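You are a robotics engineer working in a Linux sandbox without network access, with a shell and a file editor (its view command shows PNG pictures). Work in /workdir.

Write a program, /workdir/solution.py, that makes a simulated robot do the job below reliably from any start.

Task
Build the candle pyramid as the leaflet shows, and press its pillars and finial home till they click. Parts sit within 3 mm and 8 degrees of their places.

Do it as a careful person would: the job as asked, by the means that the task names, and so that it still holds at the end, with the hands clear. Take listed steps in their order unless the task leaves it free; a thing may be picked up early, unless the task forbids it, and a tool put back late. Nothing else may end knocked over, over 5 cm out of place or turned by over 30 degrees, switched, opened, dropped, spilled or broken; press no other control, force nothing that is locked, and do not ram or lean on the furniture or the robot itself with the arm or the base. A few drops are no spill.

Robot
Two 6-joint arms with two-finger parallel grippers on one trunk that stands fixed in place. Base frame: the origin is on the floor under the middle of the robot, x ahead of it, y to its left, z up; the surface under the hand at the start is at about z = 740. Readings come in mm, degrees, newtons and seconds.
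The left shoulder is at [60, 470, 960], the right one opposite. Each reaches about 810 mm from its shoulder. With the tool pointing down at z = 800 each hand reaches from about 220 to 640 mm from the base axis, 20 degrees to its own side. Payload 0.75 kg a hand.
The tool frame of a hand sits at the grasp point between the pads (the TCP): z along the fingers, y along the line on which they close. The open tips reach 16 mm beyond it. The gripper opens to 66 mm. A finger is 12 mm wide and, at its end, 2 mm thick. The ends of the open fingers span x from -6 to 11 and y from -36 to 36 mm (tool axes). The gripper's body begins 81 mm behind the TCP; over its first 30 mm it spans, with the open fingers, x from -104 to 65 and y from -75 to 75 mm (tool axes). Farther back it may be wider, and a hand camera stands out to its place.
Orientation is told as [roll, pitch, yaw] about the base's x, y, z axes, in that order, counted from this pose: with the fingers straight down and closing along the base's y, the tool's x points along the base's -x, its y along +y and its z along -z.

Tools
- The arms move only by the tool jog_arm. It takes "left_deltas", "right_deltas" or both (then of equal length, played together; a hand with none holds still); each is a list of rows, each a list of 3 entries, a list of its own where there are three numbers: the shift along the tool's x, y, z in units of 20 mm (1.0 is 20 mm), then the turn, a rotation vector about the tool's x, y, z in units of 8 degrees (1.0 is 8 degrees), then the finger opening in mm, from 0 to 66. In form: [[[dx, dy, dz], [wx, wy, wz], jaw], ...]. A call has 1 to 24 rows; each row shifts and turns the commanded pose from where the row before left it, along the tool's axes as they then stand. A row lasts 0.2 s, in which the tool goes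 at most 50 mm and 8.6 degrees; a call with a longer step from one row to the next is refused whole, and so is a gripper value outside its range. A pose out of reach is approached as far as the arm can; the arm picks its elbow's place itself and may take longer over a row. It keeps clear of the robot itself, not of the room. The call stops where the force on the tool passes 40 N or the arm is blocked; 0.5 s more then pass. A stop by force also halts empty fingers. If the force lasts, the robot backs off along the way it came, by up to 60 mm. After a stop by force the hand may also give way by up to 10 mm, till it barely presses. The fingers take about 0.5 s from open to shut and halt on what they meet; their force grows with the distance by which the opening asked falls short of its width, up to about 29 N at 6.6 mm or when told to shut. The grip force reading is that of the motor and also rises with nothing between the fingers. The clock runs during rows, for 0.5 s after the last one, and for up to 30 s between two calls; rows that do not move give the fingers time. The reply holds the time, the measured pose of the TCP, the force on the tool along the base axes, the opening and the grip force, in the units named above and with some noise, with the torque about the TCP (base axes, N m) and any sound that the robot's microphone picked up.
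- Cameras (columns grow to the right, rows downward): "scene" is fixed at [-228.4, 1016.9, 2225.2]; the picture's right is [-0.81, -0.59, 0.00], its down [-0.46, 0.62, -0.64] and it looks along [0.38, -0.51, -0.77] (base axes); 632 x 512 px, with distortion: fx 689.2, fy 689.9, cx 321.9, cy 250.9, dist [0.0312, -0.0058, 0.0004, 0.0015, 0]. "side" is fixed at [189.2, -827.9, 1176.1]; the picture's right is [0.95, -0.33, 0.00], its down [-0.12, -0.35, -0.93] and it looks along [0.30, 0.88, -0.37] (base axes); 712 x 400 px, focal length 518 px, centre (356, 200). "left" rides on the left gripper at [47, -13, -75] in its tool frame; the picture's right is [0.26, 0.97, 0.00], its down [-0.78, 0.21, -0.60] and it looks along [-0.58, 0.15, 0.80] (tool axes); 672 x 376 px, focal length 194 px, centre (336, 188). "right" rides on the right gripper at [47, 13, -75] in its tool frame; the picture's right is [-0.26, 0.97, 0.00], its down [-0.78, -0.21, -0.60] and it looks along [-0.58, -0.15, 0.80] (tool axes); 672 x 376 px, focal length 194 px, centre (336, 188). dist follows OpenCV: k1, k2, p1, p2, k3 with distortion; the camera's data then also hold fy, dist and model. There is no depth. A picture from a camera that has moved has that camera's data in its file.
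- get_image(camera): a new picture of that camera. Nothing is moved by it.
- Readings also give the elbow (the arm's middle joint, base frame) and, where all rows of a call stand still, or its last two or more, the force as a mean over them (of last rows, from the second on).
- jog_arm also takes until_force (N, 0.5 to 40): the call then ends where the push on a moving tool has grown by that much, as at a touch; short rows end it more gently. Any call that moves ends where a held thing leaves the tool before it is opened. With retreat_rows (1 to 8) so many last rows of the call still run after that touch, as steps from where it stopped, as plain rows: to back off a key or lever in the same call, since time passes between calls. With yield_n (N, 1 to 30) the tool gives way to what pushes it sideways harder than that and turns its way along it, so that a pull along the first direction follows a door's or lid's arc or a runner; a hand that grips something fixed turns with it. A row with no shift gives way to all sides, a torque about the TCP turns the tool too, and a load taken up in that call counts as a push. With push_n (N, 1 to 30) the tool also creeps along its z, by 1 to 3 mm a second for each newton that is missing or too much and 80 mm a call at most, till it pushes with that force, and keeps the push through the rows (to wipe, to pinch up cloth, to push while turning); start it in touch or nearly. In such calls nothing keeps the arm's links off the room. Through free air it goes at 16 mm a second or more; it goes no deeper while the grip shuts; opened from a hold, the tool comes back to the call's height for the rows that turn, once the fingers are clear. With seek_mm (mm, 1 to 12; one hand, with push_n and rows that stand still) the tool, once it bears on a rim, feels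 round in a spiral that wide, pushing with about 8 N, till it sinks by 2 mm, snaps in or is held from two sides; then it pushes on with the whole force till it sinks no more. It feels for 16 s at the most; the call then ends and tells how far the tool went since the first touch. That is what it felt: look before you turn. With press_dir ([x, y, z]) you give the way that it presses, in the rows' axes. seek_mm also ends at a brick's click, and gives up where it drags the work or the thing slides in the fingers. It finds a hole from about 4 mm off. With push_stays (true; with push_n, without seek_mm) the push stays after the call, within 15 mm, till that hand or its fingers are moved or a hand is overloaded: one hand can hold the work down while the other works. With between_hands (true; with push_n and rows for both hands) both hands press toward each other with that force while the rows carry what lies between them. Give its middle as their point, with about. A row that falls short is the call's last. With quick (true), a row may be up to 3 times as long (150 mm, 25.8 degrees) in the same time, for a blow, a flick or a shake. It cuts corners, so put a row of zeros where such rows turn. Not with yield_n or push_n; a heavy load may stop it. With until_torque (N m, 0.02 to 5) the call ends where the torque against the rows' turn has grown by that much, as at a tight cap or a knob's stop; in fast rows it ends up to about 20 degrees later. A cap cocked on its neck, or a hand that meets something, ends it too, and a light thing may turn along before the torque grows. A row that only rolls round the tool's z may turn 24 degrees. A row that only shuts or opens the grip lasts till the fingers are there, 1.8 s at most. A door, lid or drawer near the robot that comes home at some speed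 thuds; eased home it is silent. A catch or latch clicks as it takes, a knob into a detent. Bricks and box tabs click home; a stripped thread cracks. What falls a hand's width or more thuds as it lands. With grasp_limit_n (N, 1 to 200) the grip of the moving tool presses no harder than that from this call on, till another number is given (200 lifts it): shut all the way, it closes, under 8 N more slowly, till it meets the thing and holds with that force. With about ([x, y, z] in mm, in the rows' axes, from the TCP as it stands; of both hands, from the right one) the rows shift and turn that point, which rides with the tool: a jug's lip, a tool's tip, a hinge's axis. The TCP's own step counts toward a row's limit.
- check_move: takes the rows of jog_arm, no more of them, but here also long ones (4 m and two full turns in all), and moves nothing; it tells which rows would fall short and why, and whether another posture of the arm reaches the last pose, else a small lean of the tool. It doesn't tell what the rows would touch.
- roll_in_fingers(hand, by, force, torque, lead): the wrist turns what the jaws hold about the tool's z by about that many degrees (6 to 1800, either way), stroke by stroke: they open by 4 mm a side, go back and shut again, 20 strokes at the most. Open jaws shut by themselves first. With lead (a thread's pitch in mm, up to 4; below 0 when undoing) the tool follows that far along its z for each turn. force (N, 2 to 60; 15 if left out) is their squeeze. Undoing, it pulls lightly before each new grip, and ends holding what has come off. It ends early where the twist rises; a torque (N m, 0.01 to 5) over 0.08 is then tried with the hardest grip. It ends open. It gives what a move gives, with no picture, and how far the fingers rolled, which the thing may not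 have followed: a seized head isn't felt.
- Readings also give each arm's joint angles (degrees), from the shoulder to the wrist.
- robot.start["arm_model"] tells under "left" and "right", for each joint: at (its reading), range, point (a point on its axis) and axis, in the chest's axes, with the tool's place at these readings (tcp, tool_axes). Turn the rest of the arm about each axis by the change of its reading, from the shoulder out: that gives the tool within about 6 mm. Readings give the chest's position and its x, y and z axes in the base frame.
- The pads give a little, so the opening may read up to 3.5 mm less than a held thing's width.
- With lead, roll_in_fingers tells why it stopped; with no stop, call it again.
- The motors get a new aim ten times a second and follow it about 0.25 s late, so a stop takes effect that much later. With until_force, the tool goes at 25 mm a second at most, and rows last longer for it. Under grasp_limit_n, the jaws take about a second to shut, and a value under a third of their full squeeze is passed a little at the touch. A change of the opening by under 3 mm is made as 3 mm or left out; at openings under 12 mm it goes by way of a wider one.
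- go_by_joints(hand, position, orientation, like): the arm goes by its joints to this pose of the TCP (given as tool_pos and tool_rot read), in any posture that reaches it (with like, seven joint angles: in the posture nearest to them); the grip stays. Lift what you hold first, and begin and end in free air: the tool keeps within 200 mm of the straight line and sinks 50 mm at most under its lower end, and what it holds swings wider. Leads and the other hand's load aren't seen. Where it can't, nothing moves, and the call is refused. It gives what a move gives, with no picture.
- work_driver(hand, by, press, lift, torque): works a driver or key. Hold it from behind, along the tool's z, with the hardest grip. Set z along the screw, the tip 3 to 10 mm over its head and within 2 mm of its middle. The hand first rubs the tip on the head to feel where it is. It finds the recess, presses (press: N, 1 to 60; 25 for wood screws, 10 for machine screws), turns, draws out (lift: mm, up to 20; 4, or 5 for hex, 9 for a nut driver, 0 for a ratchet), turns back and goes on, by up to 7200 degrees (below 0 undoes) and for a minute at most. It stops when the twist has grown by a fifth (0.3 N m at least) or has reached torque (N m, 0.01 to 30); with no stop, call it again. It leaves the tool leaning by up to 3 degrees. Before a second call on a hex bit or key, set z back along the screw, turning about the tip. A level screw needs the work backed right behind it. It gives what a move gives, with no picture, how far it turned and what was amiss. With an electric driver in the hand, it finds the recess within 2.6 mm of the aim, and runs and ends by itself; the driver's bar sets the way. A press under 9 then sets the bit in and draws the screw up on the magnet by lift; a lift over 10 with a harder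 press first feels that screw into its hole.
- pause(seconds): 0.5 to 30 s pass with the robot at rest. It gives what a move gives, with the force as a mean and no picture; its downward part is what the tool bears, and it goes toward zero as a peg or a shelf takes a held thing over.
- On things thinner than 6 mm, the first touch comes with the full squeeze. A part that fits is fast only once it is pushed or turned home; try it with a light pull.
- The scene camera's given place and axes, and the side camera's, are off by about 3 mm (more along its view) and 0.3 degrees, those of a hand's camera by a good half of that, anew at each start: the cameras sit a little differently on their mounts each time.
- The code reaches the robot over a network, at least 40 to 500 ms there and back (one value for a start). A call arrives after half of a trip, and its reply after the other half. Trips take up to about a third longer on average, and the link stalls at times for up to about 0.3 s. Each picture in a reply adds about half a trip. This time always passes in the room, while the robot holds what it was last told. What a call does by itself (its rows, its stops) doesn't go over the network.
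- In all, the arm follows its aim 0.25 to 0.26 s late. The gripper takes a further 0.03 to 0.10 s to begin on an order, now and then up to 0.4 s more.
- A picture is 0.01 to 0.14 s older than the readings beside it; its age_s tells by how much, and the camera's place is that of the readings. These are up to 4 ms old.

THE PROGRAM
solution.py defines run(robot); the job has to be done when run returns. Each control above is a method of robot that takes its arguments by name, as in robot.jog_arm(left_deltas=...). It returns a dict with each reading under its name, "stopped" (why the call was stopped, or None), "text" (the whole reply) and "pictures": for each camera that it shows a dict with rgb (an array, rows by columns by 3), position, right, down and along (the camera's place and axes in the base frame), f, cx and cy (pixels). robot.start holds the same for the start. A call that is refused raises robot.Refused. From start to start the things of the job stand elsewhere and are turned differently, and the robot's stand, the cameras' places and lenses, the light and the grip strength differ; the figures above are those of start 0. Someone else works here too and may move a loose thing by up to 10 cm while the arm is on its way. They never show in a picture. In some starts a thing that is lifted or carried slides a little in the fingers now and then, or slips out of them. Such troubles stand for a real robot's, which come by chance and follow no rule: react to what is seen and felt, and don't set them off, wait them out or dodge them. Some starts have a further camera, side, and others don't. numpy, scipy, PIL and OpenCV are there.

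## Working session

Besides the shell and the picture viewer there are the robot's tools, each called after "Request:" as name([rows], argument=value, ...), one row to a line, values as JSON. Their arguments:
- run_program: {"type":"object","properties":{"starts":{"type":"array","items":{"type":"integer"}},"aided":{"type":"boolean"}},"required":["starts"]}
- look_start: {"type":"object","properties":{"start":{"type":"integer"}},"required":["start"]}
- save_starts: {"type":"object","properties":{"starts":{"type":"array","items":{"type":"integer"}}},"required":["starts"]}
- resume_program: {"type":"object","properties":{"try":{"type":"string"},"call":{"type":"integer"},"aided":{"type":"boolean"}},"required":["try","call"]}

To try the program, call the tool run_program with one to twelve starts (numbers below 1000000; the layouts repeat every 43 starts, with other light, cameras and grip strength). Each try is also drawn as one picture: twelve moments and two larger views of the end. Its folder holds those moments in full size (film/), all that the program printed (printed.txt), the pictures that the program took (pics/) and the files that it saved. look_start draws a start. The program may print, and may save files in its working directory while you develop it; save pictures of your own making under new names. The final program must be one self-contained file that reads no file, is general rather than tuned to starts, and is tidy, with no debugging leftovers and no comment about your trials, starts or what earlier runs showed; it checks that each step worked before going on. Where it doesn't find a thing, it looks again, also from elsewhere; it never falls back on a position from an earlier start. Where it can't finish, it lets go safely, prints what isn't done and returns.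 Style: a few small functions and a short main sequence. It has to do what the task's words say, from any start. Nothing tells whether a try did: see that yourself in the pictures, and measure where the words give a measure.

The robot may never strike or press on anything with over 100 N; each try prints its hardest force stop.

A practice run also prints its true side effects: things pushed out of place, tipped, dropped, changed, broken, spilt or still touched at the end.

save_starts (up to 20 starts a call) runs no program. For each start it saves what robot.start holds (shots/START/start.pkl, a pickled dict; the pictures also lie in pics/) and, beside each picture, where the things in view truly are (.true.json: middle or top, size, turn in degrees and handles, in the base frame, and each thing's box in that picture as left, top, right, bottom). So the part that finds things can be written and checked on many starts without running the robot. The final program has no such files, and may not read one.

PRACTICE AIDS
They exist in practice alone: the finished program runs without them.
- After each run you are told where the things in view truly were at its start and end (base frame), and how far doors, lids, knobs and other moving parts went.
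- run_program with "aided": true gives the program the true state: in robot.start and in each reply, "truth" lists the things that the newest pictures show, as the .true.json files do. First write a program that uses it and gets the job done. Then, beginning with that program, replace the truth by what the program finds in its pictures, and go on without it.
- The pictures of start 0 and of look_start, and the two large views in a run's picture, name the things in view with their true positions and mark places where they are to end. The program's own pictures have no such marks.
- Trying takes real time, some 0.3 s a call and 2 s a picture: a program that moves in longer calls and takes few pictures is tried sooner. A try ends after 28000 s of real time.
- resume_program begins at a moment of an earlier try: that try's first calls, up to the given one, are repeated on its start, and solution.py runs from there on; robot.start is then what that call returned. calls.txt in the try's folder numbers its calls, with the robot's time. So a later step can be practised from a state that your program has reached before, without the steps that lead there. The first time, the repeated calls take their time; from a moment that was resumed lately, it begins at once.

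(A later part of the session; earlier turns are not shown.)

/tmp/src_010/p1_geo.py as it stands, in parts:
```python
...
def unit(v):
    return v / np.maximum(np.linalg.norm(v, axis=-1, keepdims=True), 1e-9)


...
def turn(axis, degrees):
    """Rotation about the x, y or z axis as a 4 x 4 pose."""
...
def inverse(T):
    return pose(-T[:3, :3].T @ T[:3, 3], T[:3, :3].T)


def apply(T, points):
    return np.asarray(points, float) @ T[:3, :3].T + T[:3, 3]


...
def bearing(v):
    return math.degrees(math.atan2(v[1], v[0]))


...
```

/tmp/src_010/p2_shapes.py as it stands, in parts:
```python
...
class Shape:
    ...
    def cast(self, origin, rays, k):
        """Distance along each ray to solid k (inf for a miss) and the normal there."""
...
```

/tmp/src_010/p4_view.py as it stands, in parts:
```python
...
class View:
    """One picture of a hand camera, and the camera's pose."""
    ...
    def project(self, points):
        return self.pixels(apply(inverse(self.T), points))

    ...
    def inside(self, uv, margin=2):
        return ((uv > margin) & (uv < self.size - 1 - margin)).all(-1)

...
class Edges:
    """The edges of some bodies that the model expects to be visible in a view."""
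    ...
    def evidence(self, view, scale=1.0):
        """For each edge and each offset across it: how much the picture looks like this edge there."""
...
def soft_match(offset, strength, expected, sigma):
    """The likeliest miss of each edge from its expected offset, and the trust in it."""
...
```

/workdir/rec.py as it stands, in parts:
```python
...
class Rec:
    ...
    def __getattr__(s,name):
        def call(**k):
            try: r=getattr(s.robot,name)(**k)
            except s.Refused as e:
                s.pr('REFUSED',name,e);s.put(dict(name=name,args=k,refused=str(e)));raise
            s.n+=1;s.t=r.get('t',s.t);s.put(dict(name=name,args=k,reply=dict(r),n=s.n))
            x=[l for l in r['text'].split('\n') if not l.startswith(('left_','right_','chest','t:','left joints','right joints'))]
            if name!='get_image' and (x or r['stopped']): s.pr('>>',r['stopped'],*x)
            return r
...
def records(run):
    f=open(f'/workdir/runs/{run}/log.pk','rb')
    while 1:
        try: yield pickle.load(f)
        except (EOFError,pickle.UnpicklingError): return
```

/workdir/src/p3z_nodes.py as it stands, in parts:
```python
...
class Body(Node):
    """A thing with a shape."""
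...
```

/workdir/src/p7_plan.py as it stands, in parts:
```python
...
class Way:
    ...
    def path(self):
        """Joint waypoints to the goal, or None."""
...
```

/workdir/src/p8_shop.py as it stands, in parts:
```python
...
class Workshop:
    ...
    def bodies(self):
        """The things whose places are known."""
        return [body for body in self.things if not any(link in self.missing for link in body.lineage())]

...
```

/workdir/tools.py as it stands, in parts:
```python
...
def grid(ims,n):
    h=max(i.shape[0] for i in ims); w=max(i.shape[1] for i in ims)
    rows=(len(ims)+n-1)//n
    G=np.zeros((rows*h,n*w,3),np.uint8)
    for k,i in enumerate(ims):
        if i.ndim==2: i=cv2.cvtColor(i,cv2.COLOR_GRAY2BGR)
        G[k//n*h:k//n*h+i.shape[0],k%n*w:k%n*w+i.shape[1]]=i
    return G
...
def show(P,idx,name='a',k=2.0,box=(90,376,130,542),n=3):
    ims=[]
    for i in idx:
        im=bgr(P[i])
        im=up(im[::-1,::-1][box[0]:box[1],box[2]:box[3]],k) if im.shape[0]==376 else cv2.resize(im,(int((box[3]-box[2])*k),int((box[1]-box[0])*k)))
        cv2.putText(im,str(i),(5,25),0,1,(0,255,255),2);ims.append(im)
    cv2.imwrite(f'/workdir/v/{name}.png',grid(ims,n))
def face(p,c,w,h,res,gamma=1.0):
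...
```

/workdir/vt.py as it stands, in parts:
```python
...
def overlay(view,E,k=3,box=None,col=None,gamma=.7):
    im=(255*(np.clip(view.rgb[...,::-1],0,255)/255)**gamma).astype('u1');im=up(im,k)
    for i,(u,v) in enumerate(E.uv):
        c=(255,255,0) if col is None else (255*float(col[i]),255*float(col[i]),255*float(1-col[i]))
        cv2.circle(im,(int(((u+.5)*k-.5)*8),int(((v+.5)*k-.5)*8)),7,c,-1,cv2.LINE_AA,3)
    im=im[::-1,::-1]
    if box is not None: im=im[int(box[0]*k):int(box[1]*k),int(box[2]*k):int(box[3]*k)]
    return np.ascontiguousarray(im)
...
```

```bash
cd /workdir/runs; for s in 3 6 10 12 15 19 26 29; do echo "=== $s"; grep -E "TROUBLE|Traceback|Error|>>|found .* None|STEP" 012_start$s/out.txt | cut -c1-130 | awk '{printf "%s; ", $0}' | sed 's/\[\([0-9]*\) [0-9]* [0-9]*\]/[\1]/g; s/STEP //g' | cut -c1-1700; echo; tail -1 012_start$s/out.txt | cut -c1-100; done
```

```text
=== 3
[25] the base; [41] turntable 1; [65] pillar 1; [87] the click of pillar 1; [93] TROUBLE the click of pillar 1 the grip missed; [95] the click of pillar 1; [101] TROUBLE the click of pillar 1 the grip missed; [103] pillar 2; [128] the click of pillar 2; [136] TROUBLE the click of pillar 2 the grip missed; [138] the click of pillar 2; [146] >> None heard: snap; [150] yoke 1; [175] spindle 1; [186] TROUBLE spindle 1 the base isn't where it was; [190] spindle 1; [193] TROUBLE spindle 1 the base isn't where it was; [195] >> stopped in row 15 (right hand): the held thing left the tool; the commanded pose is now the measured one heard: ; [197] spindle 1; [200] TROUBLE spindle 1 it slipped out of the fingers; [209] found spindle None None; [209] spindle 1; [262] TROUBLE spindle 1 it isn't where it was; [268] spindle 1; [298] hub 1; [326] vane 1; [374] Traceback (most recent call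 last):;     raise LinAlgError("SVD did not converge"); numpy.linalg.LinAlgError: SVD did not converge; 


=== 6
[25] found vane None None; [74] found vane None None; [124] found vane None None; 

[124 209 935] found vane None None
=== 10
[25] found vane None None; [74] found vane None None; [124] found vane None None; 

[124 215 950] found vane None None
=== 12
[25] the base; [27] TROUBLE the base it isn't where it was; [33] the base; [48] turntable 1; [72] pillar 1; [94] the click of pillar 1; [102] >> None heard: snap; [106] pillar 2; [135] the click of pillar 2; [142] >> None heard: snap; [146] yoke 1; [157] TROUBLE yoke 1 the base isn't where it was; [160] yoke 1; [162] TROUBLE yoke 1 the base isn't where it was; [165] yoke 1; [167] TROUBLE yoke 1 the base isn't where it was; [170] yoke 1; [172] TROUBLE yoke 1 the base isn't where it was; [175] yoke 1; [177] TROUBLE yoke 1 the base isn't where it was; [180] yoke 1; [182] TROUBLE yoke 1 the base isn't where it was; [185] yoke 1; [187] TROUBLE yoke 1 the base isn't where it was; [190] yoke 1; [192] TROUBLE yoke 1 the base isn't where it was; [195] yoke 1; 

[195 265 1536] STEP yoke 1
=== 15
[25] the base; [34] >> stopped in row 8 (left hand): the arm was blocked; the commanded pose is now the measured one stops so far: 1 stopp; [34] TROUBLE the base stopped in row 8 (left hand): the arm was blocked; the commanded pose is now the measured one; [35] >> None stops so far: 1; [35] the base; [36] >> None stops so far: 1; [38] >> None stops so far: 1; [39] >> None stops so far: 1; [40] >> None stops so far: 1; [41] >> None stops so far: 1; [42] turntable 1; [43] >> None stops so far: 1; [44] >> None stops so far: 1; [46] >> None stops so far: 1; [48] >> None stops so far: 1; [49] >> None stops so far: 1; [50] >> None stops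 so far: 1; [51] >> None stops so far: 1; [53] >> None stops so far: 1; [55] >> None stops so far: 1; [57] >> None stops so far: 1; [59] >> None stops so far: 1; [60] >> None stops so far: 1; [61] >> None stops so far: 1; [62] >> None stops so far: 1; [63] >> None stops so far: 1; [64] >> None stops so far: 1; [66] >> None stops so far: 1; [67] >> None stops so far: 1; [68] pillar 1; [69] >> None stops so far: 1; [71] >> None stops so far: 1; [73] >> None stops so far: 1; [74] >> None stops so far: 1; [75] >> None stops so far: 1; [77] >> None stops so far: 1; [79] >> None stops so far: 1; [81] >> None stops so far: 1; [83] >> None stops so far: 1; [84] >> None stops so far: 1; [86] >> None stops so far: 1; [87] >> None stops so far: 1; [88] the click of pillar 1; [89] >> None stops so far: 1; [91] >> None stops so far: 1; [93] >> None stops so far: 1; [94] >> None heard: snap stops so far: 1; [95] >> None stops so far: 1; [96] >> None stops so far: 1; [97] >> None stops so far: 1; [98] >> None stops so far: 1; [99] >> None stops so far: 1; [100]

[283 522 2697] >> None stops so far: 1
=== 19
[25] the base; [27] TROUBLE the base it isn't where it was; [31] the base; [46] turntable 1; [69] pillar 1; [92] the click of pillar 1; [99] >> None heard: snap; [103] pillar 2; [126] the click of pillar 2; [134] TROUBLE the click of pillar 2 the grip missed; [136] the click of pillar 2; [145] >> None heard: snap; [149] yoke 1; [170] spindle 1; [206] hub 1; [238] vane 1; [238] TROUBLE vane 1 no grip would do; [238] vane 1; [238] TROUBLE vane 1 no grip would do; [238] vane 1; [238] TROUBLE vane 1 no grip would do; [238] vane 1; [238] TROUBLE vane 1 no grip would do; [238] vane 1; [238] TROUBLE vane 1 no grip would do; [238] vane 1; [238] TROUBLE vane 1 no grip would do; [238] vane 1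; [238] TROUBLE vane 1 no grip would do; [238] vane 1; [238] TROUBLE vane 1 no grip would do; [238] vane 1; 

[238 322 1935] STEP vane 1
=== 26
[25] the base; [40] turntable 1; [61] pillar 1; [82] the click of pillar 1; [89] >> None heard: snap; [93] pillar 2; [114] the click of pillar 2; [117] TROUBLE the click of pillar 2 it isn't where it was; [119] the click of pillar 2; [121] TROUBLE the click of pillar 2 it isn't where it was; [123] yoke 1; [144] spindle 1; [179] TROUBLE spindle 1 it doesn't sit right; [179] spindle 1; [189] TROUBLE spindle 1 the base isn't where it was; [193] spindle 1; [196] TROUBLE spindle 1 the base isn't where it was; [200] spindle 1; [225] hub 1; [236] TROUBLE hub 1 the base isn't where it was; [239] hub 1; [241] TROUBLE hub 1 the base isn't where it was; [244] hub 1; [246] TROUBLE hub 1 the base isn't where it was; [249] hub 1; [251] TROUBLE hub 1 the base isn't where it was; [254] hub 1; [256] TROUBLE hub 1 the base isn't where it was; [259] hub 1; [261] TROUBLE hub 1 the base isn't where it was; [264] hub 1; [266] TROUBLE hub 1 the base isn't where it was; [269] hub 1; [271] TROUBLE hub 1 the base isn't where it was; [274] hub 1; 

[282 427 2393]   left (289, 0.7641385406186716) True
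=== 29
[25] the base; [40] turntable 1; [63] pillar 1; [96] the click of pillar 1; [104] >> None heard: snap; [108] pillar 2; [130] the click of pillar 2; [137] TROUBLE the click of pillar 2 the grip missed; [139] the click of pillar 2; [145] TROUBLE the click of pillar 2 the grip missed; [147] yoke 1; [156] >> stopped in row 6 (left hand): the held thing left the tool; the commanded pose is now the measured one stopped i; [156] TROUBLE yoke 1 stopped in row 6 (left hand): the held thing left the tool; the commanded pose is now the measured o; [164] yoke 1; [184] >> None heard: snap; [188] spindle 1; [199] TROUBLE spindle 1 the base isn't where it was; [203] spindle 1; [226] hub 1; [255] vane 1; [284] vane 2; [296] TROUBLE vane 2 the base isn't where it was; [303] vane 2; [306] TROUBLE vane 2 the base isn't where it was; [313] vane 2; [365] TROUBLE vane 2 it doesn't go in; [366] vane 2; [420] TROUBLE vane 2 it doesn't go in; [421] vane 2; [437] TROUBLE vane 2 the base isn't where it was; [445] vane 2; [476] TROUBLE vane 2 the base isn't where it was; [484] vane 2; [535] TROUBLE vane 2 it doesn't go in; [536] vane 2; [582] TROUBLE vane 2 it doesn't go in; [583] vane 2; [585] >> None heard: thud; 

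[585 743 5144] >> None heard: thud
```

```bash
cd /workdir; sed -i "s/'left joints','right joints'))\]/'left joints','right joints','stops so far'))]/" rec.py; cd runs; for s in 3 29 12; do echo "=== $s"; awk '/STEP/{p=/click/} p' 012_start$s/out.txt | grep -v "stops so far: 1$" | cut -c1-210 | sed 's/\[\([0-9]*\) [0-9]* [0-9]*\]/[\1]/; s/  */ /g' | head -44; done
```

```text
=== 3
[87] STEP the click of pillar 1
[87] PRESS pillar right 0.78 [ 0.22 0.14 -0.97] [65. 49. 47. -3. 71. -0.]
[89] near pillar (158, 0.413200931035523) [ 4.4 9.12 -33.02 -0.07 -0.24 -0.38]
[89] moved? pillar (158, 0.413200931035523) 0.41 -> 0.42 [ 0.28 -0.86 -1.36 -0.09 0.04 0.14]
[91] near pillar (173, 0.4230455421043417) [ 2.39 3.04 -15.3 0.05 -0.11 0.08]
[92] close [ 0.2 -0.24 -1.41 -0.14 0.04 0.08]
[93] width 13.6 7.8
[93] TROUBLE the click of pillar 1 the grip missed
[95] STEP the click of pillar 1
[95] PRESS pillar right 0.78 [ 0.22 0.14 -0.97] [65. 49. 47. -4. 71. 3.]
[97] near pillar (156, 0.344123971570627) [ 5.1 8.79 -32.09 0.28 -0.01 -0.47]
[97] moved? pillar (156, 0.344123971570627) 0.34 -> 0.43 [-0.18 -0.05 -1.56 0.16 -0.1 0.5 ]
[99] near pillar (167, 0.4054815662153446) [ 2.05 3.95 -15.05 0.11 -0.01 -0.89]
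[99] moved? pillar (167, 0.4054815662153446) 0.41 -> 0.41 [ 0.13 0.14 0. 0.09 -0.01 -0. ]
[100] close [-0.11 0.43 0.63 -0.26 -0.05 -0.07]
[101] width 13.6 7.8
[101] TROUBLE the click of pillar 1 the grip missed
[128] STEP the click of pillar 2
[128] PRESS pillar left 0.79 [-0.02 -0.26 -0.97] [-55. 43. 59. -3. 63. 6.]
[131] near pillar (153, 0.6189396626134429) [ 4.23 -6.74 -34.67 0.54 -0.04 -0.46]
[131] moved? base (463, 0.29701948495214286) 0.42 -> 0.42 [-0.02 0.05 0. 0. -0. -0.12]
[133] near pillar (172, 0.6232214068279872) [ 0.7 -3.31 -17.09 -0.01 0.18 0.39]
[133] moved? base (490, 0.2941965875779894) 0.42 -> 0.42 [-0.11 0.1 0. -0. -0. -0.05]
[135] close [-1.17 0.77 -1.52 -0.17 -0.57 0.03]
[136] width 0.0 7.8
[136] TROUBLE the click of pillar 2 the grip missed
[138] STEP the click of pillar 2
[138] PRESS pillar left 0.78 [ 0.02 -0.26 -0.97] [-56. 43. 59. 1. 64. -6.]
[140] near pillar (157, 0.49258483945948844) [ 6.44 -8.2 -35.27 0.19 -0.2 -0.13]
[140] moved? base (444, 0.2705709217603232) 0.39 -> 0.44 [ 0.3 -1.16 0. 0. -0. 0.44]
[142] near pillar (176, 0.5441193782270127) [ 2.13 -3.75 -17.23 0.14 0.15 -0.37]
[142] moved? base (450, 0.2838168851967589) 0.4 -> 0.45 [ 0.3 -1.03 -0. 0. -0. 0.42]
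[143] close [ 0.62 0.24 0.89 -0.11 0.24 -0.25]
[144] width 6.7 7.8
[145] push 8 bend [-0. 1.04 0.71 -0.04 0.72 0. ] force [ 1. -1.8 14. ] moved [-0.87 1.49 -0.69 0.39 0.31 -0.09] dq [ 0.03 -0.01 0.06 -0.08 0.44 0.15] 6.7
[146] >> None heard: snap
[146] push 14 bend [-0. 1.82 1.25 -0.06 1.25 0. ] force [ 4.9 -6.4 18.4] moved [-0.97 2.16 -2.48 0.55 0.43 -0.09] dq [ 0.07 0.05 0.13 -0.11 0.51 0.2 ] 6.7
[150] moved? base (445, 0.2716404091295404) 0.43 -> 0.43 [-0.04 -0.14 -0. 0. -0. 0.13]
[150] SITS pillar [ 0. -0.56 2.02 0.32]
=== 29
[96] STEP the click of pillar 1
[96] PRESS pillar right 0.78 [ 0.23 0.11 -0.97] [50. 47. 52. -2. 69. -1.]
[98] near pillar (153, 0.4693048223644736) [ 5.67 8.64 -34.08 -0.21 -0.03 0.43]
[98] moved? base (401, 0.41981425183691284) 0.53 -> 0.53 [-0.03 0.1 -0. 0. 0. 0.1 ]
[100] near pillar (173, 0.48560232935976666) [ 1.78 3.54 -16.77 -0.15 0.13 0.42]
[100] moved? base (374, 0.4107083342061915) 0.53 -> 0.53 [ 0.02 0.11 -0. 0. 0. 0.04]
[101] close [-0.83 0.59 -0.3 -0.16 -0.28 -0.17]
[102] width 6.4 7.8
[103] push 8 bend [-0. 1.06 0.71 -0.03 0.69 -0. ] force [-2.2 -2.3 11.4] moved [-1.75 -1.61 -0.41 -0.54 0.44 0.04] dq [ 0.03 -0.01 -0.02 -0.03 0.73 0.02] 6.4
[104] >> None heard: snap
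[104] push 14 bend [-0. 1.85 1.25 -0.05 1.21 -0. ] force [ 3. 3.5 21. ] moved [-1.52 -2.01 -1.6 -0.46 0.38 -0.08] dq [-0. -0.12 0.35 -0.05 0.37 0.1 ] 6.4
[108] SITS pillar [0.59 0.24 0.65 0.52]
[130] STEP the click of pillar 2
[130] PRESS pillar left 0.79 [ 0.1 -0.24 -0.97] [-48. 23. 93. -1. 52. -7.]
[133] near pillar (146, 0.48016629394266735) [ 7.61 -3.7 -35.43 -0.21 -0.01 0.12]
[133] moved? base (745, 0.3466357147227099) 0.41 -> 0.41 [-0.02 0.26 0. -0. -0. 0.14]
[135] near pillar (170, 0.49654219674392885) [ 2.61 -2.51 -16.87 0.16 0.23 0.4 ]
[135] moved? base (759, 0.3384636218626804) 0.4 -> 0.41 [-0.06 0.22 0. -0. -0. 0.08]
[136] close [ 0.43 0.18 -0.14 -0.08 0.07 -0.36]
[137] width 13.6 7.8
[137] TROUBLE the click of pillar 2 the grip missed
[139] STEP the click of pillar 2
[139] PRESS pillar left 0.79 [ 0.09 -0.24 -0.97] [-48. 22. 94. -1. 52. -6.]
[141] near pillar (158, 0.49221141660990686) [ 6.98 -6.51 -33.15 -0.28 -0.22 -0.19]
[141] moved? base (744, 0.3462763429959653) 0.41 -> 0.41 [-0.01 0.31 0. -0. -0. 0.04]
[143] near pillar (173, 0.5116624874280546) [ 2.68 -2.74 -16.07 -0.02 0.03 0.23]
[143] moved? base (769, 0.32891392288737203) 0.4 -> 0.4 [-0.09 0.03 0. -0. -0. 0.03]
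[144] close [ 0.93 -0.12 0.83 -0.14 0.17 -0.25]
[145] width 13.6 7.8
[145] TROUBLE the click of pillar 2 the grip missed
=== 12
[94] STEP the click of pillar 1
[94] PRESS pillar right 0.79 [ 0.2 0.17 -0.97] [65. 48. 49. 1. 68. -7.]
[96] near pillar (151, 0.49724008624476984) [ 3.76 9.5 -34.22 -0.51 -0.03 -0.02]
[98] near pillar (172, 0.5240786818039297) [ 1.37 3.03 -17.57 -0.26 0.34 -0.47]
[99] close [ 1.16 0.08 1.39 -0.14 0.37 -0.02]
[100] width 6.4 7.8
[101] push 8 bend [-0. 1.07 0.72 -0.03 0.71 -0. ] force [ 2.6 3.9 15.1] moved [-1.51 -1.89 -0.51 -0.44 0.25 0.03] dq [ 0.04 -0.2 0.39 0.04 0.32 0.01] 6.7
[102] >> None heard: snap
[102] push 14 bend [-0. 1.87 1.26 -0.05 1.24 -0. ] force [ 0.2 -0.2 18. ] moved [-1.52 -2.48 -2.02 -0.63 0.32 0.03] dq [ 0.02 -0.13 0.42 0.02 0.42 -0. ] 6.7
[106] SITS pillar [ 0.62 -0.29 0.83 0.63]
[135] STEP the click of pillar 2
[135] PRESS pillar right 0.78 [ 0.24 0.1 -0.97] [54. 34. 74. -2. 57. 3.]
[137] near pillar (150, 0.5301225580637666) [ 6.7 6.29 -34.15 -0.09 -0.3 0.07]
[139] near pillar (175, 0.5467628722158185) [ 3.35 2.15 -15.46 -0.18 0.03 -0.51]
[140] close [-0.54 -0.77 0.1 -0.03 -0.3 0.32]
[141] width 6.7 7.8
[142] >> None heard: snap
[142] push 8 bend [-0. 0.96 0.69 0.03 0.69 -0. ] force [ 0.8 0.9 11.3] moved [-0.71 -1.28 -1.41 -0.39 0.31 0.01] dq [-0.03 0.11 0. 0.04 0.39 -0.06] 6.7
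[146] SITS pillar [-0.32 0.01 0.82 0.52]
```

```bash
cd /tmp; cat t6.py; cat /workdir/vt.py; cat t14.py; cat t15.py | head -30
```

```text
from t2 import *
def detect(s,run=None):
    B,arms,V,bodies=calibrate(s,run);t0=time.time();log=[]
    VL=[v for v in V if v.arm.side=='left'];outline=Sweep(V,bodies,(100,900,-900,900),1).table_outline();sw=Sweep(VL,bodies,(200,800,-300,340),4)
    b,sc=best_fit('base',sw.guesses('base',1,depth_inside(outline,sw.xy.reshape(-1,2))>90),VL,bodies);log.append('base %.2f'%sc)
    T=flat(*b.T[:2,3],740,bearing(b.T[:3,0]));bodies.append(B.reset(Body('base',T),(10,10,.05,.02,.02,3)))
    for v in V[::-1]:
        a=v.arm;a.assume(v.q);own=bodies[a.side=='left']
        refine(B,v,a.camera,bodies+a.fingers,[b for b in bodies if own not in b.lineage()])
    for v in V:
        a=v.arm;a.assume(v.q);v.T=a.camera.T;v.hand=[Body(f.kind,f.T) for f in a.fingers]
    b,sc=best_fit('leaflet',Sweep(V,bodies,(560,920,-350,400),9).guesses('leaflet',1),V,bodies);bodies.append(b);log.append('leaf %.2f %s'%(sc,step_between(np.eye(4),b.T).round(1)))
    n=0;pass
    for S in VANE_STANDS:
        T=bodies[1].T@S;b,sc=best_fit('vane',[T],V,bodies);d=step_between(T,b.T)
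        if sc>.45 and np.abs(d).max()<5: bodies.append(b);n+=1
    sw=Sweep(V,bodies);xy=sw.xy.reshape(-1,2);ok=(depth_inside(outline,xy)>5)&(apply(inverse([b for b in bodies if b.kind=='leaflet'][0].T),np.c_[xy,0*xy[:,0]+740])[:,0]<0);log.append('\n   ')
    for k in ['turntable','hub','fir','toadstool','snowman','finial']+['vane']*(6-n):
        g=sw.guesses(k,6 if k=='vane' else 3,ok);b,sc=best_fit(k,g,V,bodies);b.sc=sc;bodies.append(b);sw.erase(b)
        tr=[x for x in truth(s) if x['name'].endswith(k)];e=min([np.linalg.norm(x['centre'][:2]-b.middle[:2]) for x in tr]+[99])
        log.append('%s %.2f e%.0f'%(k[:4],sc,e)+(' %s'%b.T[2,:3].round(2) if k=='vane' else ' t%.0f'%angle_between(b.T[:3,2],UP)))
    print(s,'%.1fs'%(time.time()-t0),*log)
    return B,arms,V,bodies
def sheet(V,bodies,B2,size=130):
    ims=[]
    for b in B2:
        for v in (best_views(V,b.middle,3)*3)[:3]:
            E=Edges(v,bodies+v.hand,[bodies.index(b)]);c=v.project(b.middle);r=max(12,1.15*b.shape.radius*v.f/apply(inverse(v.T),b.middle)[2]);k=size/(2*r)
            M=np.array([[k,0,size/2-k*c[0]],[0,k,size/2-k*c[1]]]);im=cv2.warpAffine(np.clip(v.rgb[...,::-1],0,255).astype('u1'),M,(size,size),flags=cv2.INTER_CUBIC)
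            for u in E.uv@M[:,:2].T+M[:,2]: cv2.circle(im,(int(u[0]*8),int(u[1]*8)),5,(255,120,0),-1,cv2.LINE_AA,3)
            ims.append(im)
    return ims
if __name__=='__main__':
    ims=[]
    for s in eval(sys.argv[1]):
        B,arms,V,bodies=detect(s);ims+=sheet(V,bodies,[b for b in bodies if b.kind=='finial' or b.kind=='vane' and b.T[2,2]<.99])
    cv2.imwrite('/workdir/v/a.png',grid(ims,12))
from lib import *
from tools import *
import kin
def fingers(tool,w): return [Body('finger',tool@shift(0,w/2)),Body('other finger',tool@shift(0,-w/2))]
def toolpose(r,h): return pose(*kin.pose(r,h))
def flat(x,y,z,yaw): return shift(x,y,z)@turn('z',yaw)
def truth_bodies(s):
    t=truth(s);B=[]
    get=lambda n:[x for x in t if x['name']==n]
    c=get('pyramid candle');yaw=c[0]['yaw']+90;m=np.mean([x['centre'] for x in c],0)
    R=flat(m[0],m[1],748,yaw);B.append(Body('right board',R))
    for a in CANDLE_STANDS:B.append(Body('candle',R@shift(*a)))
    for a in PILLAR_STANDS:B.append(Body('pillar',R@shift(*a)))
    B.append(Body('spindle',R@shift(*SPINDLE_STAND)))
    y=get('yoke')[0];Lb=flat(*y['centre'][:2],748,y['yaw']);B.append(Body('left board',Lb));B.append(Body('yoke',Lb@shift(0,0,8)))
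    for n,k in (('pyramid base','base'),('turntable','turntable'),('wooden fir','fir'),('toadstool','toadstool'),('snowman','snowman'),('rotor hub','hub')):
        for x in get(n):
            if x['tilt']<3:B.append(Body(k,flat(*x['centre'][:2],x['foot_top_z'][0],x['yaw'])))
    for k,x in enumerate(get('vane')):
        if x['tilt']<4 and abs(x['centre'][2]-766)<2:B.append(Body('vane',Lb@VANE_STANDS[k]))
    return B
def overlay(view,E,k=3,box=None,col=None,gamma=.7):
    im=(255*(np.clip(view.rgb[...,::-1],0,255)/255)**gamma).astype('u1');im=up(im,k)
    for i,(u,v) in enumerate(E.uv):
        c=(255,255,0) if col is None else (255*float(col[i]),255*float(col[i]),255*float(1-col[i]))
        cv2.circle(im,(int(((u+.5)*k-.5)*8),int(((v+.5)*k-.5)*8)),7,c,-1,cv2.LINE_AA,3)
    im=im[::-1,::-1]
    if box is not None: im=im[int(box[0]*k):int(box[1]*k),int(box[2]*k):int(box[3]*k)]
    return np.ascontiguousarray(im)
def coarse(view,B,want,rng=22):
    E=Edges(view,B,want);m=E.colour[:,0]!=E.colour[:,1];E.keep(m&(E.colour!=BLACK).all(1))
    if len(E.uv)<30: return 0
    E.keep(np.arange(len(E.uv))%max(1,len(E.uv)//350)==0)
    P=np.concatenate([E.uv-2*E.across,E.uv+2*E.across]);C=np.r_[E.colour[:,0],E.colour[:,1]]
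    d=np.c_[(P-view.centre)/view.f,np.ones(len(P))];n=len(E.uv)
    c=np.zeros(3)
    for st,r in ((.8,(7,7,3)),(.3,(3,3,4))):
        g=np.mgrid[-r[0]:r[0]+1,-r[1]:r[1]+1,-r[2]:r[2]+1].reshape(3,-1).T*[st,st,st*1.6]+c
        Rm=Rotation.from_rotvec(g,degrees=True).as_matrix()
        uv=view.pixels(np.einsum('ni,kij->knj',d,Rm)*100);a=view.agreement(uv,C)
        sc=(a[:,:n]*a[:,n:]).mean(1)-0.0005*(g**2).sum(1);c=g[sc.argmax()]
    view.T=view.T@pose(np.zeros(3),Rotation.from_rotvec(c,degrees=True).as_matrix())
    return sc.max()
def fitcam(view,B,want,prior=(8,8,8,3,3,3),passes=(3,1.5,.8)):
    T0=view.T.copy();W=np.diag(1/np.array(prior,float)**2)
    for s0 in passes:
        E=Edges(view,B,want);E.keep((E.colour!=BLACK).all(1))
        if len(E.uv)<10: return None
        off,st=E.evidence(view);J=-E.jacobian(view,view.T[:3,3]);d=np.zeros(6);d0=step_between(T0,view.T)
        for sg in np.geomspace(s0,max(s0/2.5,.6),6):
            miss,w=soft_match(off,st,J@d,sg);H=(J*w[:,None]).T@J
            d+=np.linalg.solve(H+W,(J*w[:,None]).T@miss-W@(d+d0))
        view.T=nudged(view.T,d)
    return E,w,miss,H
def fitbody(views,occ,b,prior=(8,8,4,15,15,15),passes=(5,3,1.5,.8)):
    T0=b.T.copy();W=np.diag(5/np.array(prior,float)**2)
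    for s0 in passes:
        c=apply(b.T,b.shape.middle);Es=[Edges(v,[b]+o,[0]) for v,o in zip(views,occ)]
        Z=[(*E.evidence(v),E.jacobian(v,c)) for E,v in zip(Es,views) if len(E.uv)]
        if not Z:return 0,0
        off,st,J=(np.concatenate(z) for z in zip(*Z));d=np.zeros(6)
        for sg in np.geomspace(s0,max(s0/2.5,.6),5):
            miss,w=soft_match(off,st,J@d,sg);H=(J*w[:,None]).T@J;d+=np.linalg.solve(H+W,(J*w[:,None]).T@miss-W@d)
        b.T=nudged(b.T@shift(*b.shape.middle),d)@shift(*-b.shape.middle)
    return w.mean(),len(w)
from t1 import *
import lib
class Replay:
    def __init__(s,run):
        s.start,S=survey_data(run);s.S=list(S);s.first=True
    def jog_arm(s,**k):
        h='left' if 'left_deltas' in k else 'right'
        return s.S[0][1] if s.S[0][0]==h else s.start|dict(stopped=None,text='')
    def get_image(s,camera): return dict(pictures={camera:s.S.pop(0)[2]})
def shop_of(s,run=None):
    shop=Workshop(Replay(run or f'009_start{s}'));shop.survey((0,0,0,0,0));return shop
if __name__=='__main__':
  DEV['quiet']=True
  for s in eval(sys.argv[1]):
    t0=time.time();shop=shop_of(s);o=[]
    for b in shop.bodies:
        if b.parent is None and b.kind in LOOSE_KINDS:
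            tr=[x for x in truth(s) if x['name'].endswith(b.kind)];e=min([np.linalg.norm(x['centre'][:2]-b.middle[:2]) for x in tr]+[99])
            o.append('%s e%.0f'%(b.kind[:4],e)+(' %s'%b.T[2,:3].round(2) if b.kind=='vane' else ' t%.0f'%angle_between(b.T[:3,2],UP)))
    print(s,'%.1fs'%(time.time()-t0),[b.kind for b in shop.missing],*o)
    for a in shop.arms:a.robot=None
    pickle.dump(shop,open(f'/tmp/shop{s}.pkl','wb'))
from t1 import *
def moves(run):
    """every jog: side, q before, q after, aim before, aim after, force"""
    out=[];cmd={};q={};ok={}
    for r in records(run):
        if r['name']=='start':
            for h in SHOULDERS:
                q[h]=qof(r['reply'],h);cmd[h]=joint_frames(q[h]+friction_band(q[h])[0])[-1];ok[h]=True
        if r['name']=='jog_arm' and 'reply' in r:
            h='left' if 'left_deltas' in r['args'] else 'right';A=[joint_solution(cmd[h])]
            for d,w,o in r['args'][h+'_deltas']:
                cmd[h]=cmd[h]@nudged(np.eye(4),np.r_[np.array(d)*20,np.array(w)*8]);A.append(joint_solution(cmd[h]))
            q1=qof(r['reply'],h)
            if r['reply']['stopped'] or 'push_n' in r['args'] or 'out of reach' in r['reply']['text']: ok[h]=False
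            if ok[h]: out.append(dict(h=h,q0=q[h],q1=q1,A=np.array(A),f=np.array(r['reply'][h+'_contact_force']),m=np.array(r['reply'][h+'_moment']),n=r['n'],run=run,w=r['reply'][h+'_width'],o=o))
            q[h]=q1
    return out
def qof(r,h):
    spin=Rotation.from_euler('xyz',r[h+'_tool_rot'],degrees=True).as_matrix()
    return joint_solution(inverse(shift(*SHOULDERS[h]))@pose(r[h+'_tool_pos'],spin*[-1,1,-1]))
if __name__=='__main__':
    M=[m for s in (7,11,5,21,4,18,1) for m in moves(f'010_start{s}')];pickle.dump(M,open('/tmp/moves.pkl','wb'))
    ims=[]
    for j in range(6):
        im=np.full((330,440,3),255,'u1');cv2.line(im,(220,0),(220,330),(200,200,200));cv2.line(im,(0,165),(440,165),(200,200,200));ys=[.5,2,1.5,.7,1,.5][j]
        for m in M:
            if m['f'][2]>5.5: continue
            d=m['A'][-1,j]-m['A'][0,j];e=m['A'][-1,j]-m['q1'][j];e0=m['A'][0,j]-m['q0'][j]
            if abs(d)<1e-6: continue
            x=np.sign(d)*np.log10(1+abs(d)/.05)/3.3
```

```bash
cd /tmp; cat > sh.py <<'E'
import sys;sys.path.insert(0,'/workdir')
from vt import *
from rec import records
import pickle,time,lib
@functools.cache
def looks(run):
    out={};pic=None
    for r in records(run):
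        if r['name']=='get_image': pic=list(r['reply']['pictures'].values())[0]
        if r['name']=='note' and r['what']=='look':
            v=View(pic,r['gain']);v.T=r['T'];v.note=r;v.bodies=[Body(k,T) for k,T,_,_ in r['bodies']];v.sc=[s for _,_,s,_ in r['bodies']];out[r['n']]=v
    return out
def draw(v,k=2,box=None,gamma=.7,label=''):
    want=[i for i,s in enumerate(v.sc) if s is not None];E=Edges(v,v.bodies,want)
    tr=soft_match(*E.evidence(v),np.zeros(len(E.uv)),.8)[1]
    im=overlay(v,E,k,box,np.clip(tr*1.5,0,1),gamma);cv2.putText(im,label,(5,20),0,.7,(0,255,255),2);return im
def show(items,k=1.6,box=(40,376,100,572),n=2,name='a'):
    cv2.imwrite(f'/workdir/v/{name}.png',grid([draw(looks(run)[c],k,box,label=f'{run[-7:]} {c}') for run,c in items],n))
if __name__=='__main__':
    run=sys.argv[1];show([(f'{run}_start{s}',c) for s,c in eval(sys.argv[2])],*eval(sys.argv[3]) if len(sys.argv)>3 else ())
E
export OMP_NUM_THREADS=1 OPENBLAS_NUM_THREADS=1; python3 sh.py 012 "[(3,133),(3,91),(12,157),(26,236)]" "(1.9,)"
```

```text
(no output)
```

View /workdir/v/a.png

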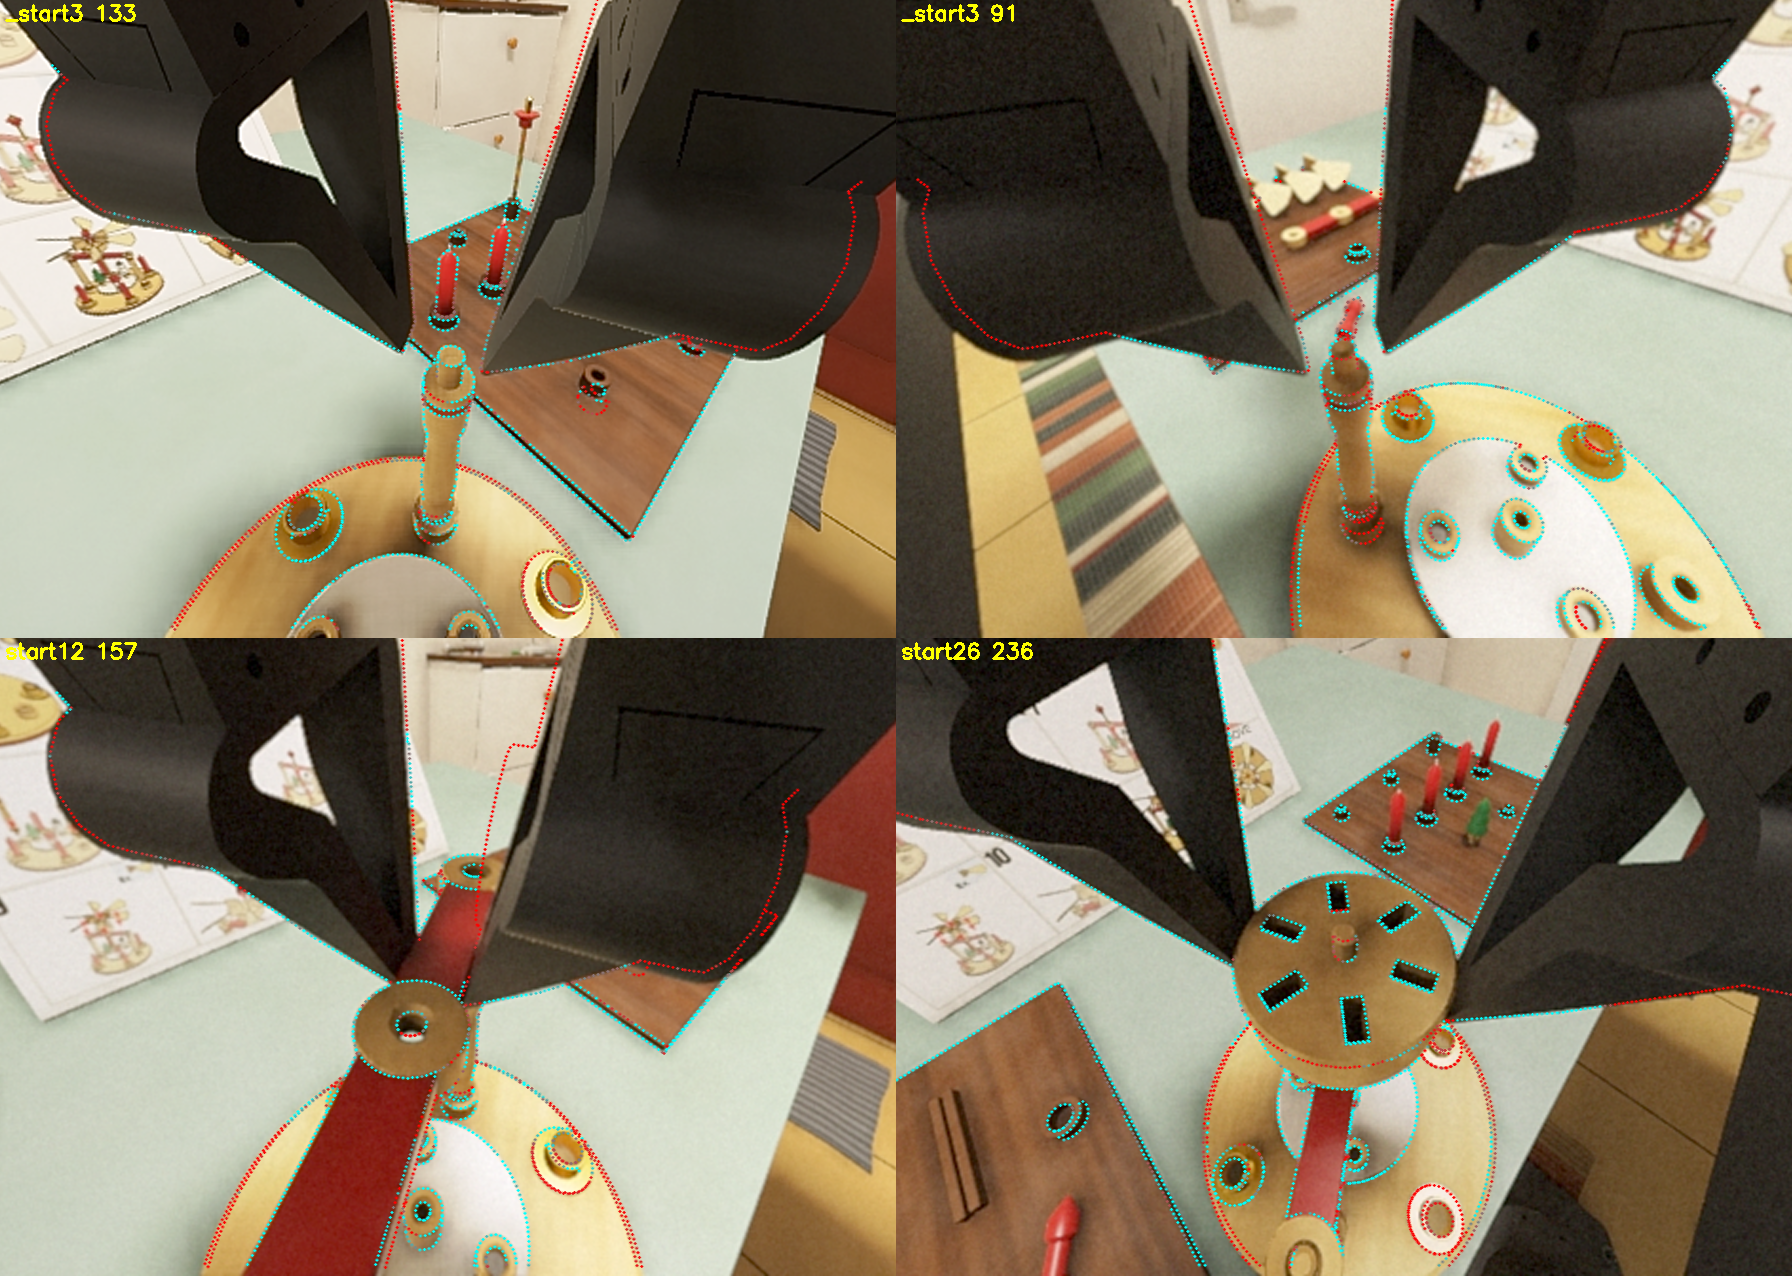

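```bash
cd /tmp; cat > t23.py <<'E'
from sh import *
L=[v for s in (3,12,26,29) for v in looks(f'012_start{s}').values()]
C=[]
for v in L:
    b=[b for b in v.bodies if b.kind=='base']
    if not b or abs(b[0].T[2,3]-740)>1: continue
    b=b[0]
    for a in range(0,360,20):
        p=apply(b.T@turn('z',a),[98,0,10]);n=(b.T@turn('z',a))[:3,0];d=v.T[:3,3]-p;uv=v.project(p)
        if v.inside(uv,25) and apply(inverse(v.T),p)[2]>30 and np.linalg.norm(d)<190 and abs(unit(d)@np.cross(UP,n))<.25:
            ow=v.cast(uv+np.array([[0,0],[8,0],[-8,0],[0,8],[0,-8]]),v.bodies)[1]
            if all(o<0 or v.bodies[o] is b for o in ow): C.append((math.degrees(math.atan2(d[2],d@n)),np.linalg.norm(d),v,p,n,b,a))
ims=[]
for lo in range(20,140,10):
    c=sorted([x for x in C if lo<=x[0]<lo+10],key=lambda x:x[1])
    if not c: continue
    e,dist,v,p,n,b,a=c[0];t=np.cross(UP,n);w=unit(np.cross(unit(v.T[:3,3]-p),t))
    A,B=np.meshgrid(np.arange(-8,8,.08),np.arange(16,-16,-.08));uv=v.project(p+A[...,None]*t+B[...,None]*w).astype('f4')
    im=cv2.remap(np.clip(v.rgb[...,::-1],0,255).astype('u1'),uv[...,0],uv[...,1],cv2.INTER_CUBIC)
    for r,z in ((97,0),(97,6),(98,6),(98,11.8),(97,11),(94,16.8)):
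        q=apply(b.T@turn('z',a),[r,0,z]);c0=v.T[:3,3];s=((p-c0)@unit(p-c0))/((q-c0)@unit(p-c0));y=int((16-((c0+(q-c0)*s-p)@w))/.08)
        cv2.line(im,(0,y),(30,y),(255,0,0));cv2.putText(im,f'{r},{z}',(32,y+4),0,.35,(255,0,0))
    cv2.putText(im,'%d %d'%(e,dist),(100,20),0,.6,(0,0,255),2);ims.append(im)
cv2.imwrite('/workdir/v/a.png',grid(ims,8))
E
export OMP_NUM_THREADS=1 OPENBLAS_NUM_THREADS=1; python3 t23.py
```

```text
(no output)
```

View /workdir/v/a.png

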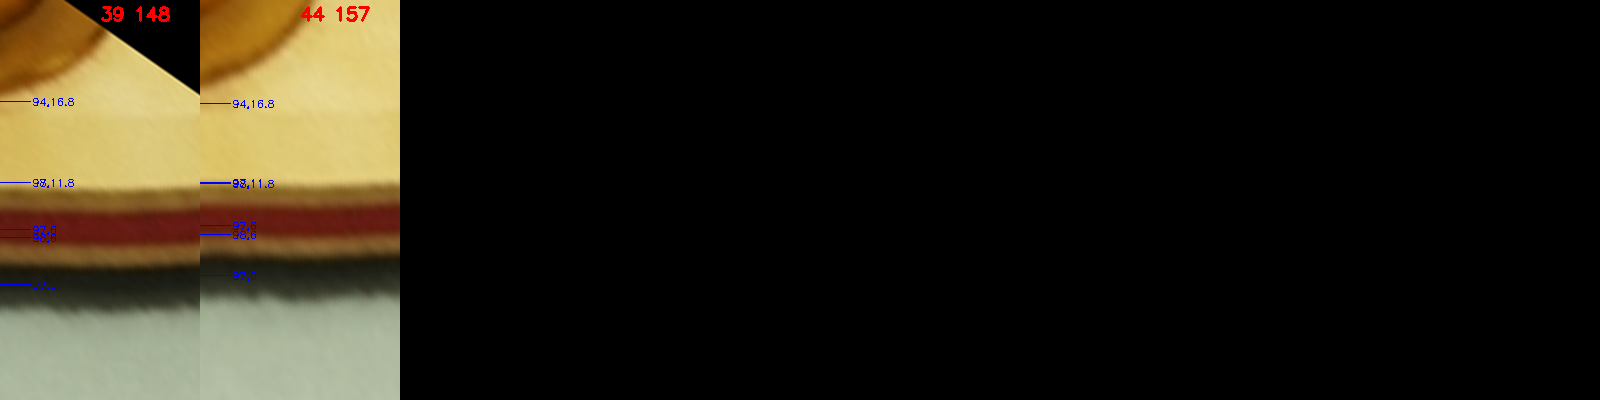

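```bash
cd /tmp; cat > t23.py <<'E'
from sh import *
L=[v for s in (3,12,26,29,19,15) for v in looks(f'012_start{s}').values()]
C=[]
for v in L:
    b=[b for b in v.bodies if b.kind=='base']
    if not b or abs(b[0].T[2,3]-740)>1: continue
    b=b[0];a0=bearing(apply(inverse(b.T),v.T[:3,3]))
    for a in (a0,a0+180):
        p=apply(b.T@turn('z',a),[98,0,10]);n=(b.T@turn('z',a))[:3,0];d=v.T[:3,3]-p;uv=v.project(p)
        if v.inside(uv,15) and apply(inverse(v.T),p)[2]>30 and np.linalg.norm(d)<330:
            ow=v.cast(uv+np.array([[0,0],[4,0],[-4,0],[0,4],[0,-4.]]),v.bodies)[1]
            if all(o<0 or v.bodies[o] is b for o in ow): C.append((math.degrees(math.atan2(d[2],d@n)),apply(inverse(v.T),p)[2],v,p,n,b,a))
ims=[]
for lo in range(15,160,9):
    c=sorted([x for x in C if lo<=x[0]<lo+9],key=lambda x:x[1])
    if not c: continue
    e,dist,v,p,n,b,a=c[0];t=np.cross(UP,n);w=unit(np.cross(unit(v.T[:3,3]-p),t));w*=np.sign(w@(UP*np.cos(np.radians(e))-n*np.sin(np.radians(e))))
    A,B=np.meshgrid(np.arange(-5,5,.08),np.arange(16,-16,-.08));uv=v.project(p+A[...,None]*t+B[...,None]*w).astype('f4')
    im=cv2.remap(np.clip(v.rgb[...,::-1],0,255).astype('u1'),uv[...,0],uv[...,1],cv2.INTER_CUBIC)
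    for y in range(-14,15,2): cv2.line(im,(0,int((16-y)/.08)),(20 if y else 50,int((16-y)/.08)),(255,0,0));cv2.putText(im,str(y),(22,int((16-y)/.08)+4),0,.35,(255,0,0))
    cv2.putText(im,'%d %d'%(e,dist),(40,20),0,.55,(0,0,255),2);ims.append(im)
cv2.imwrite('/workdir/v/a.png',grid(ims,14))
E
export OMP_NUM_THREADS=1 OPENBLAS_NUM_THREADS=1; python3 t23.py
```

```text
(no output)
```

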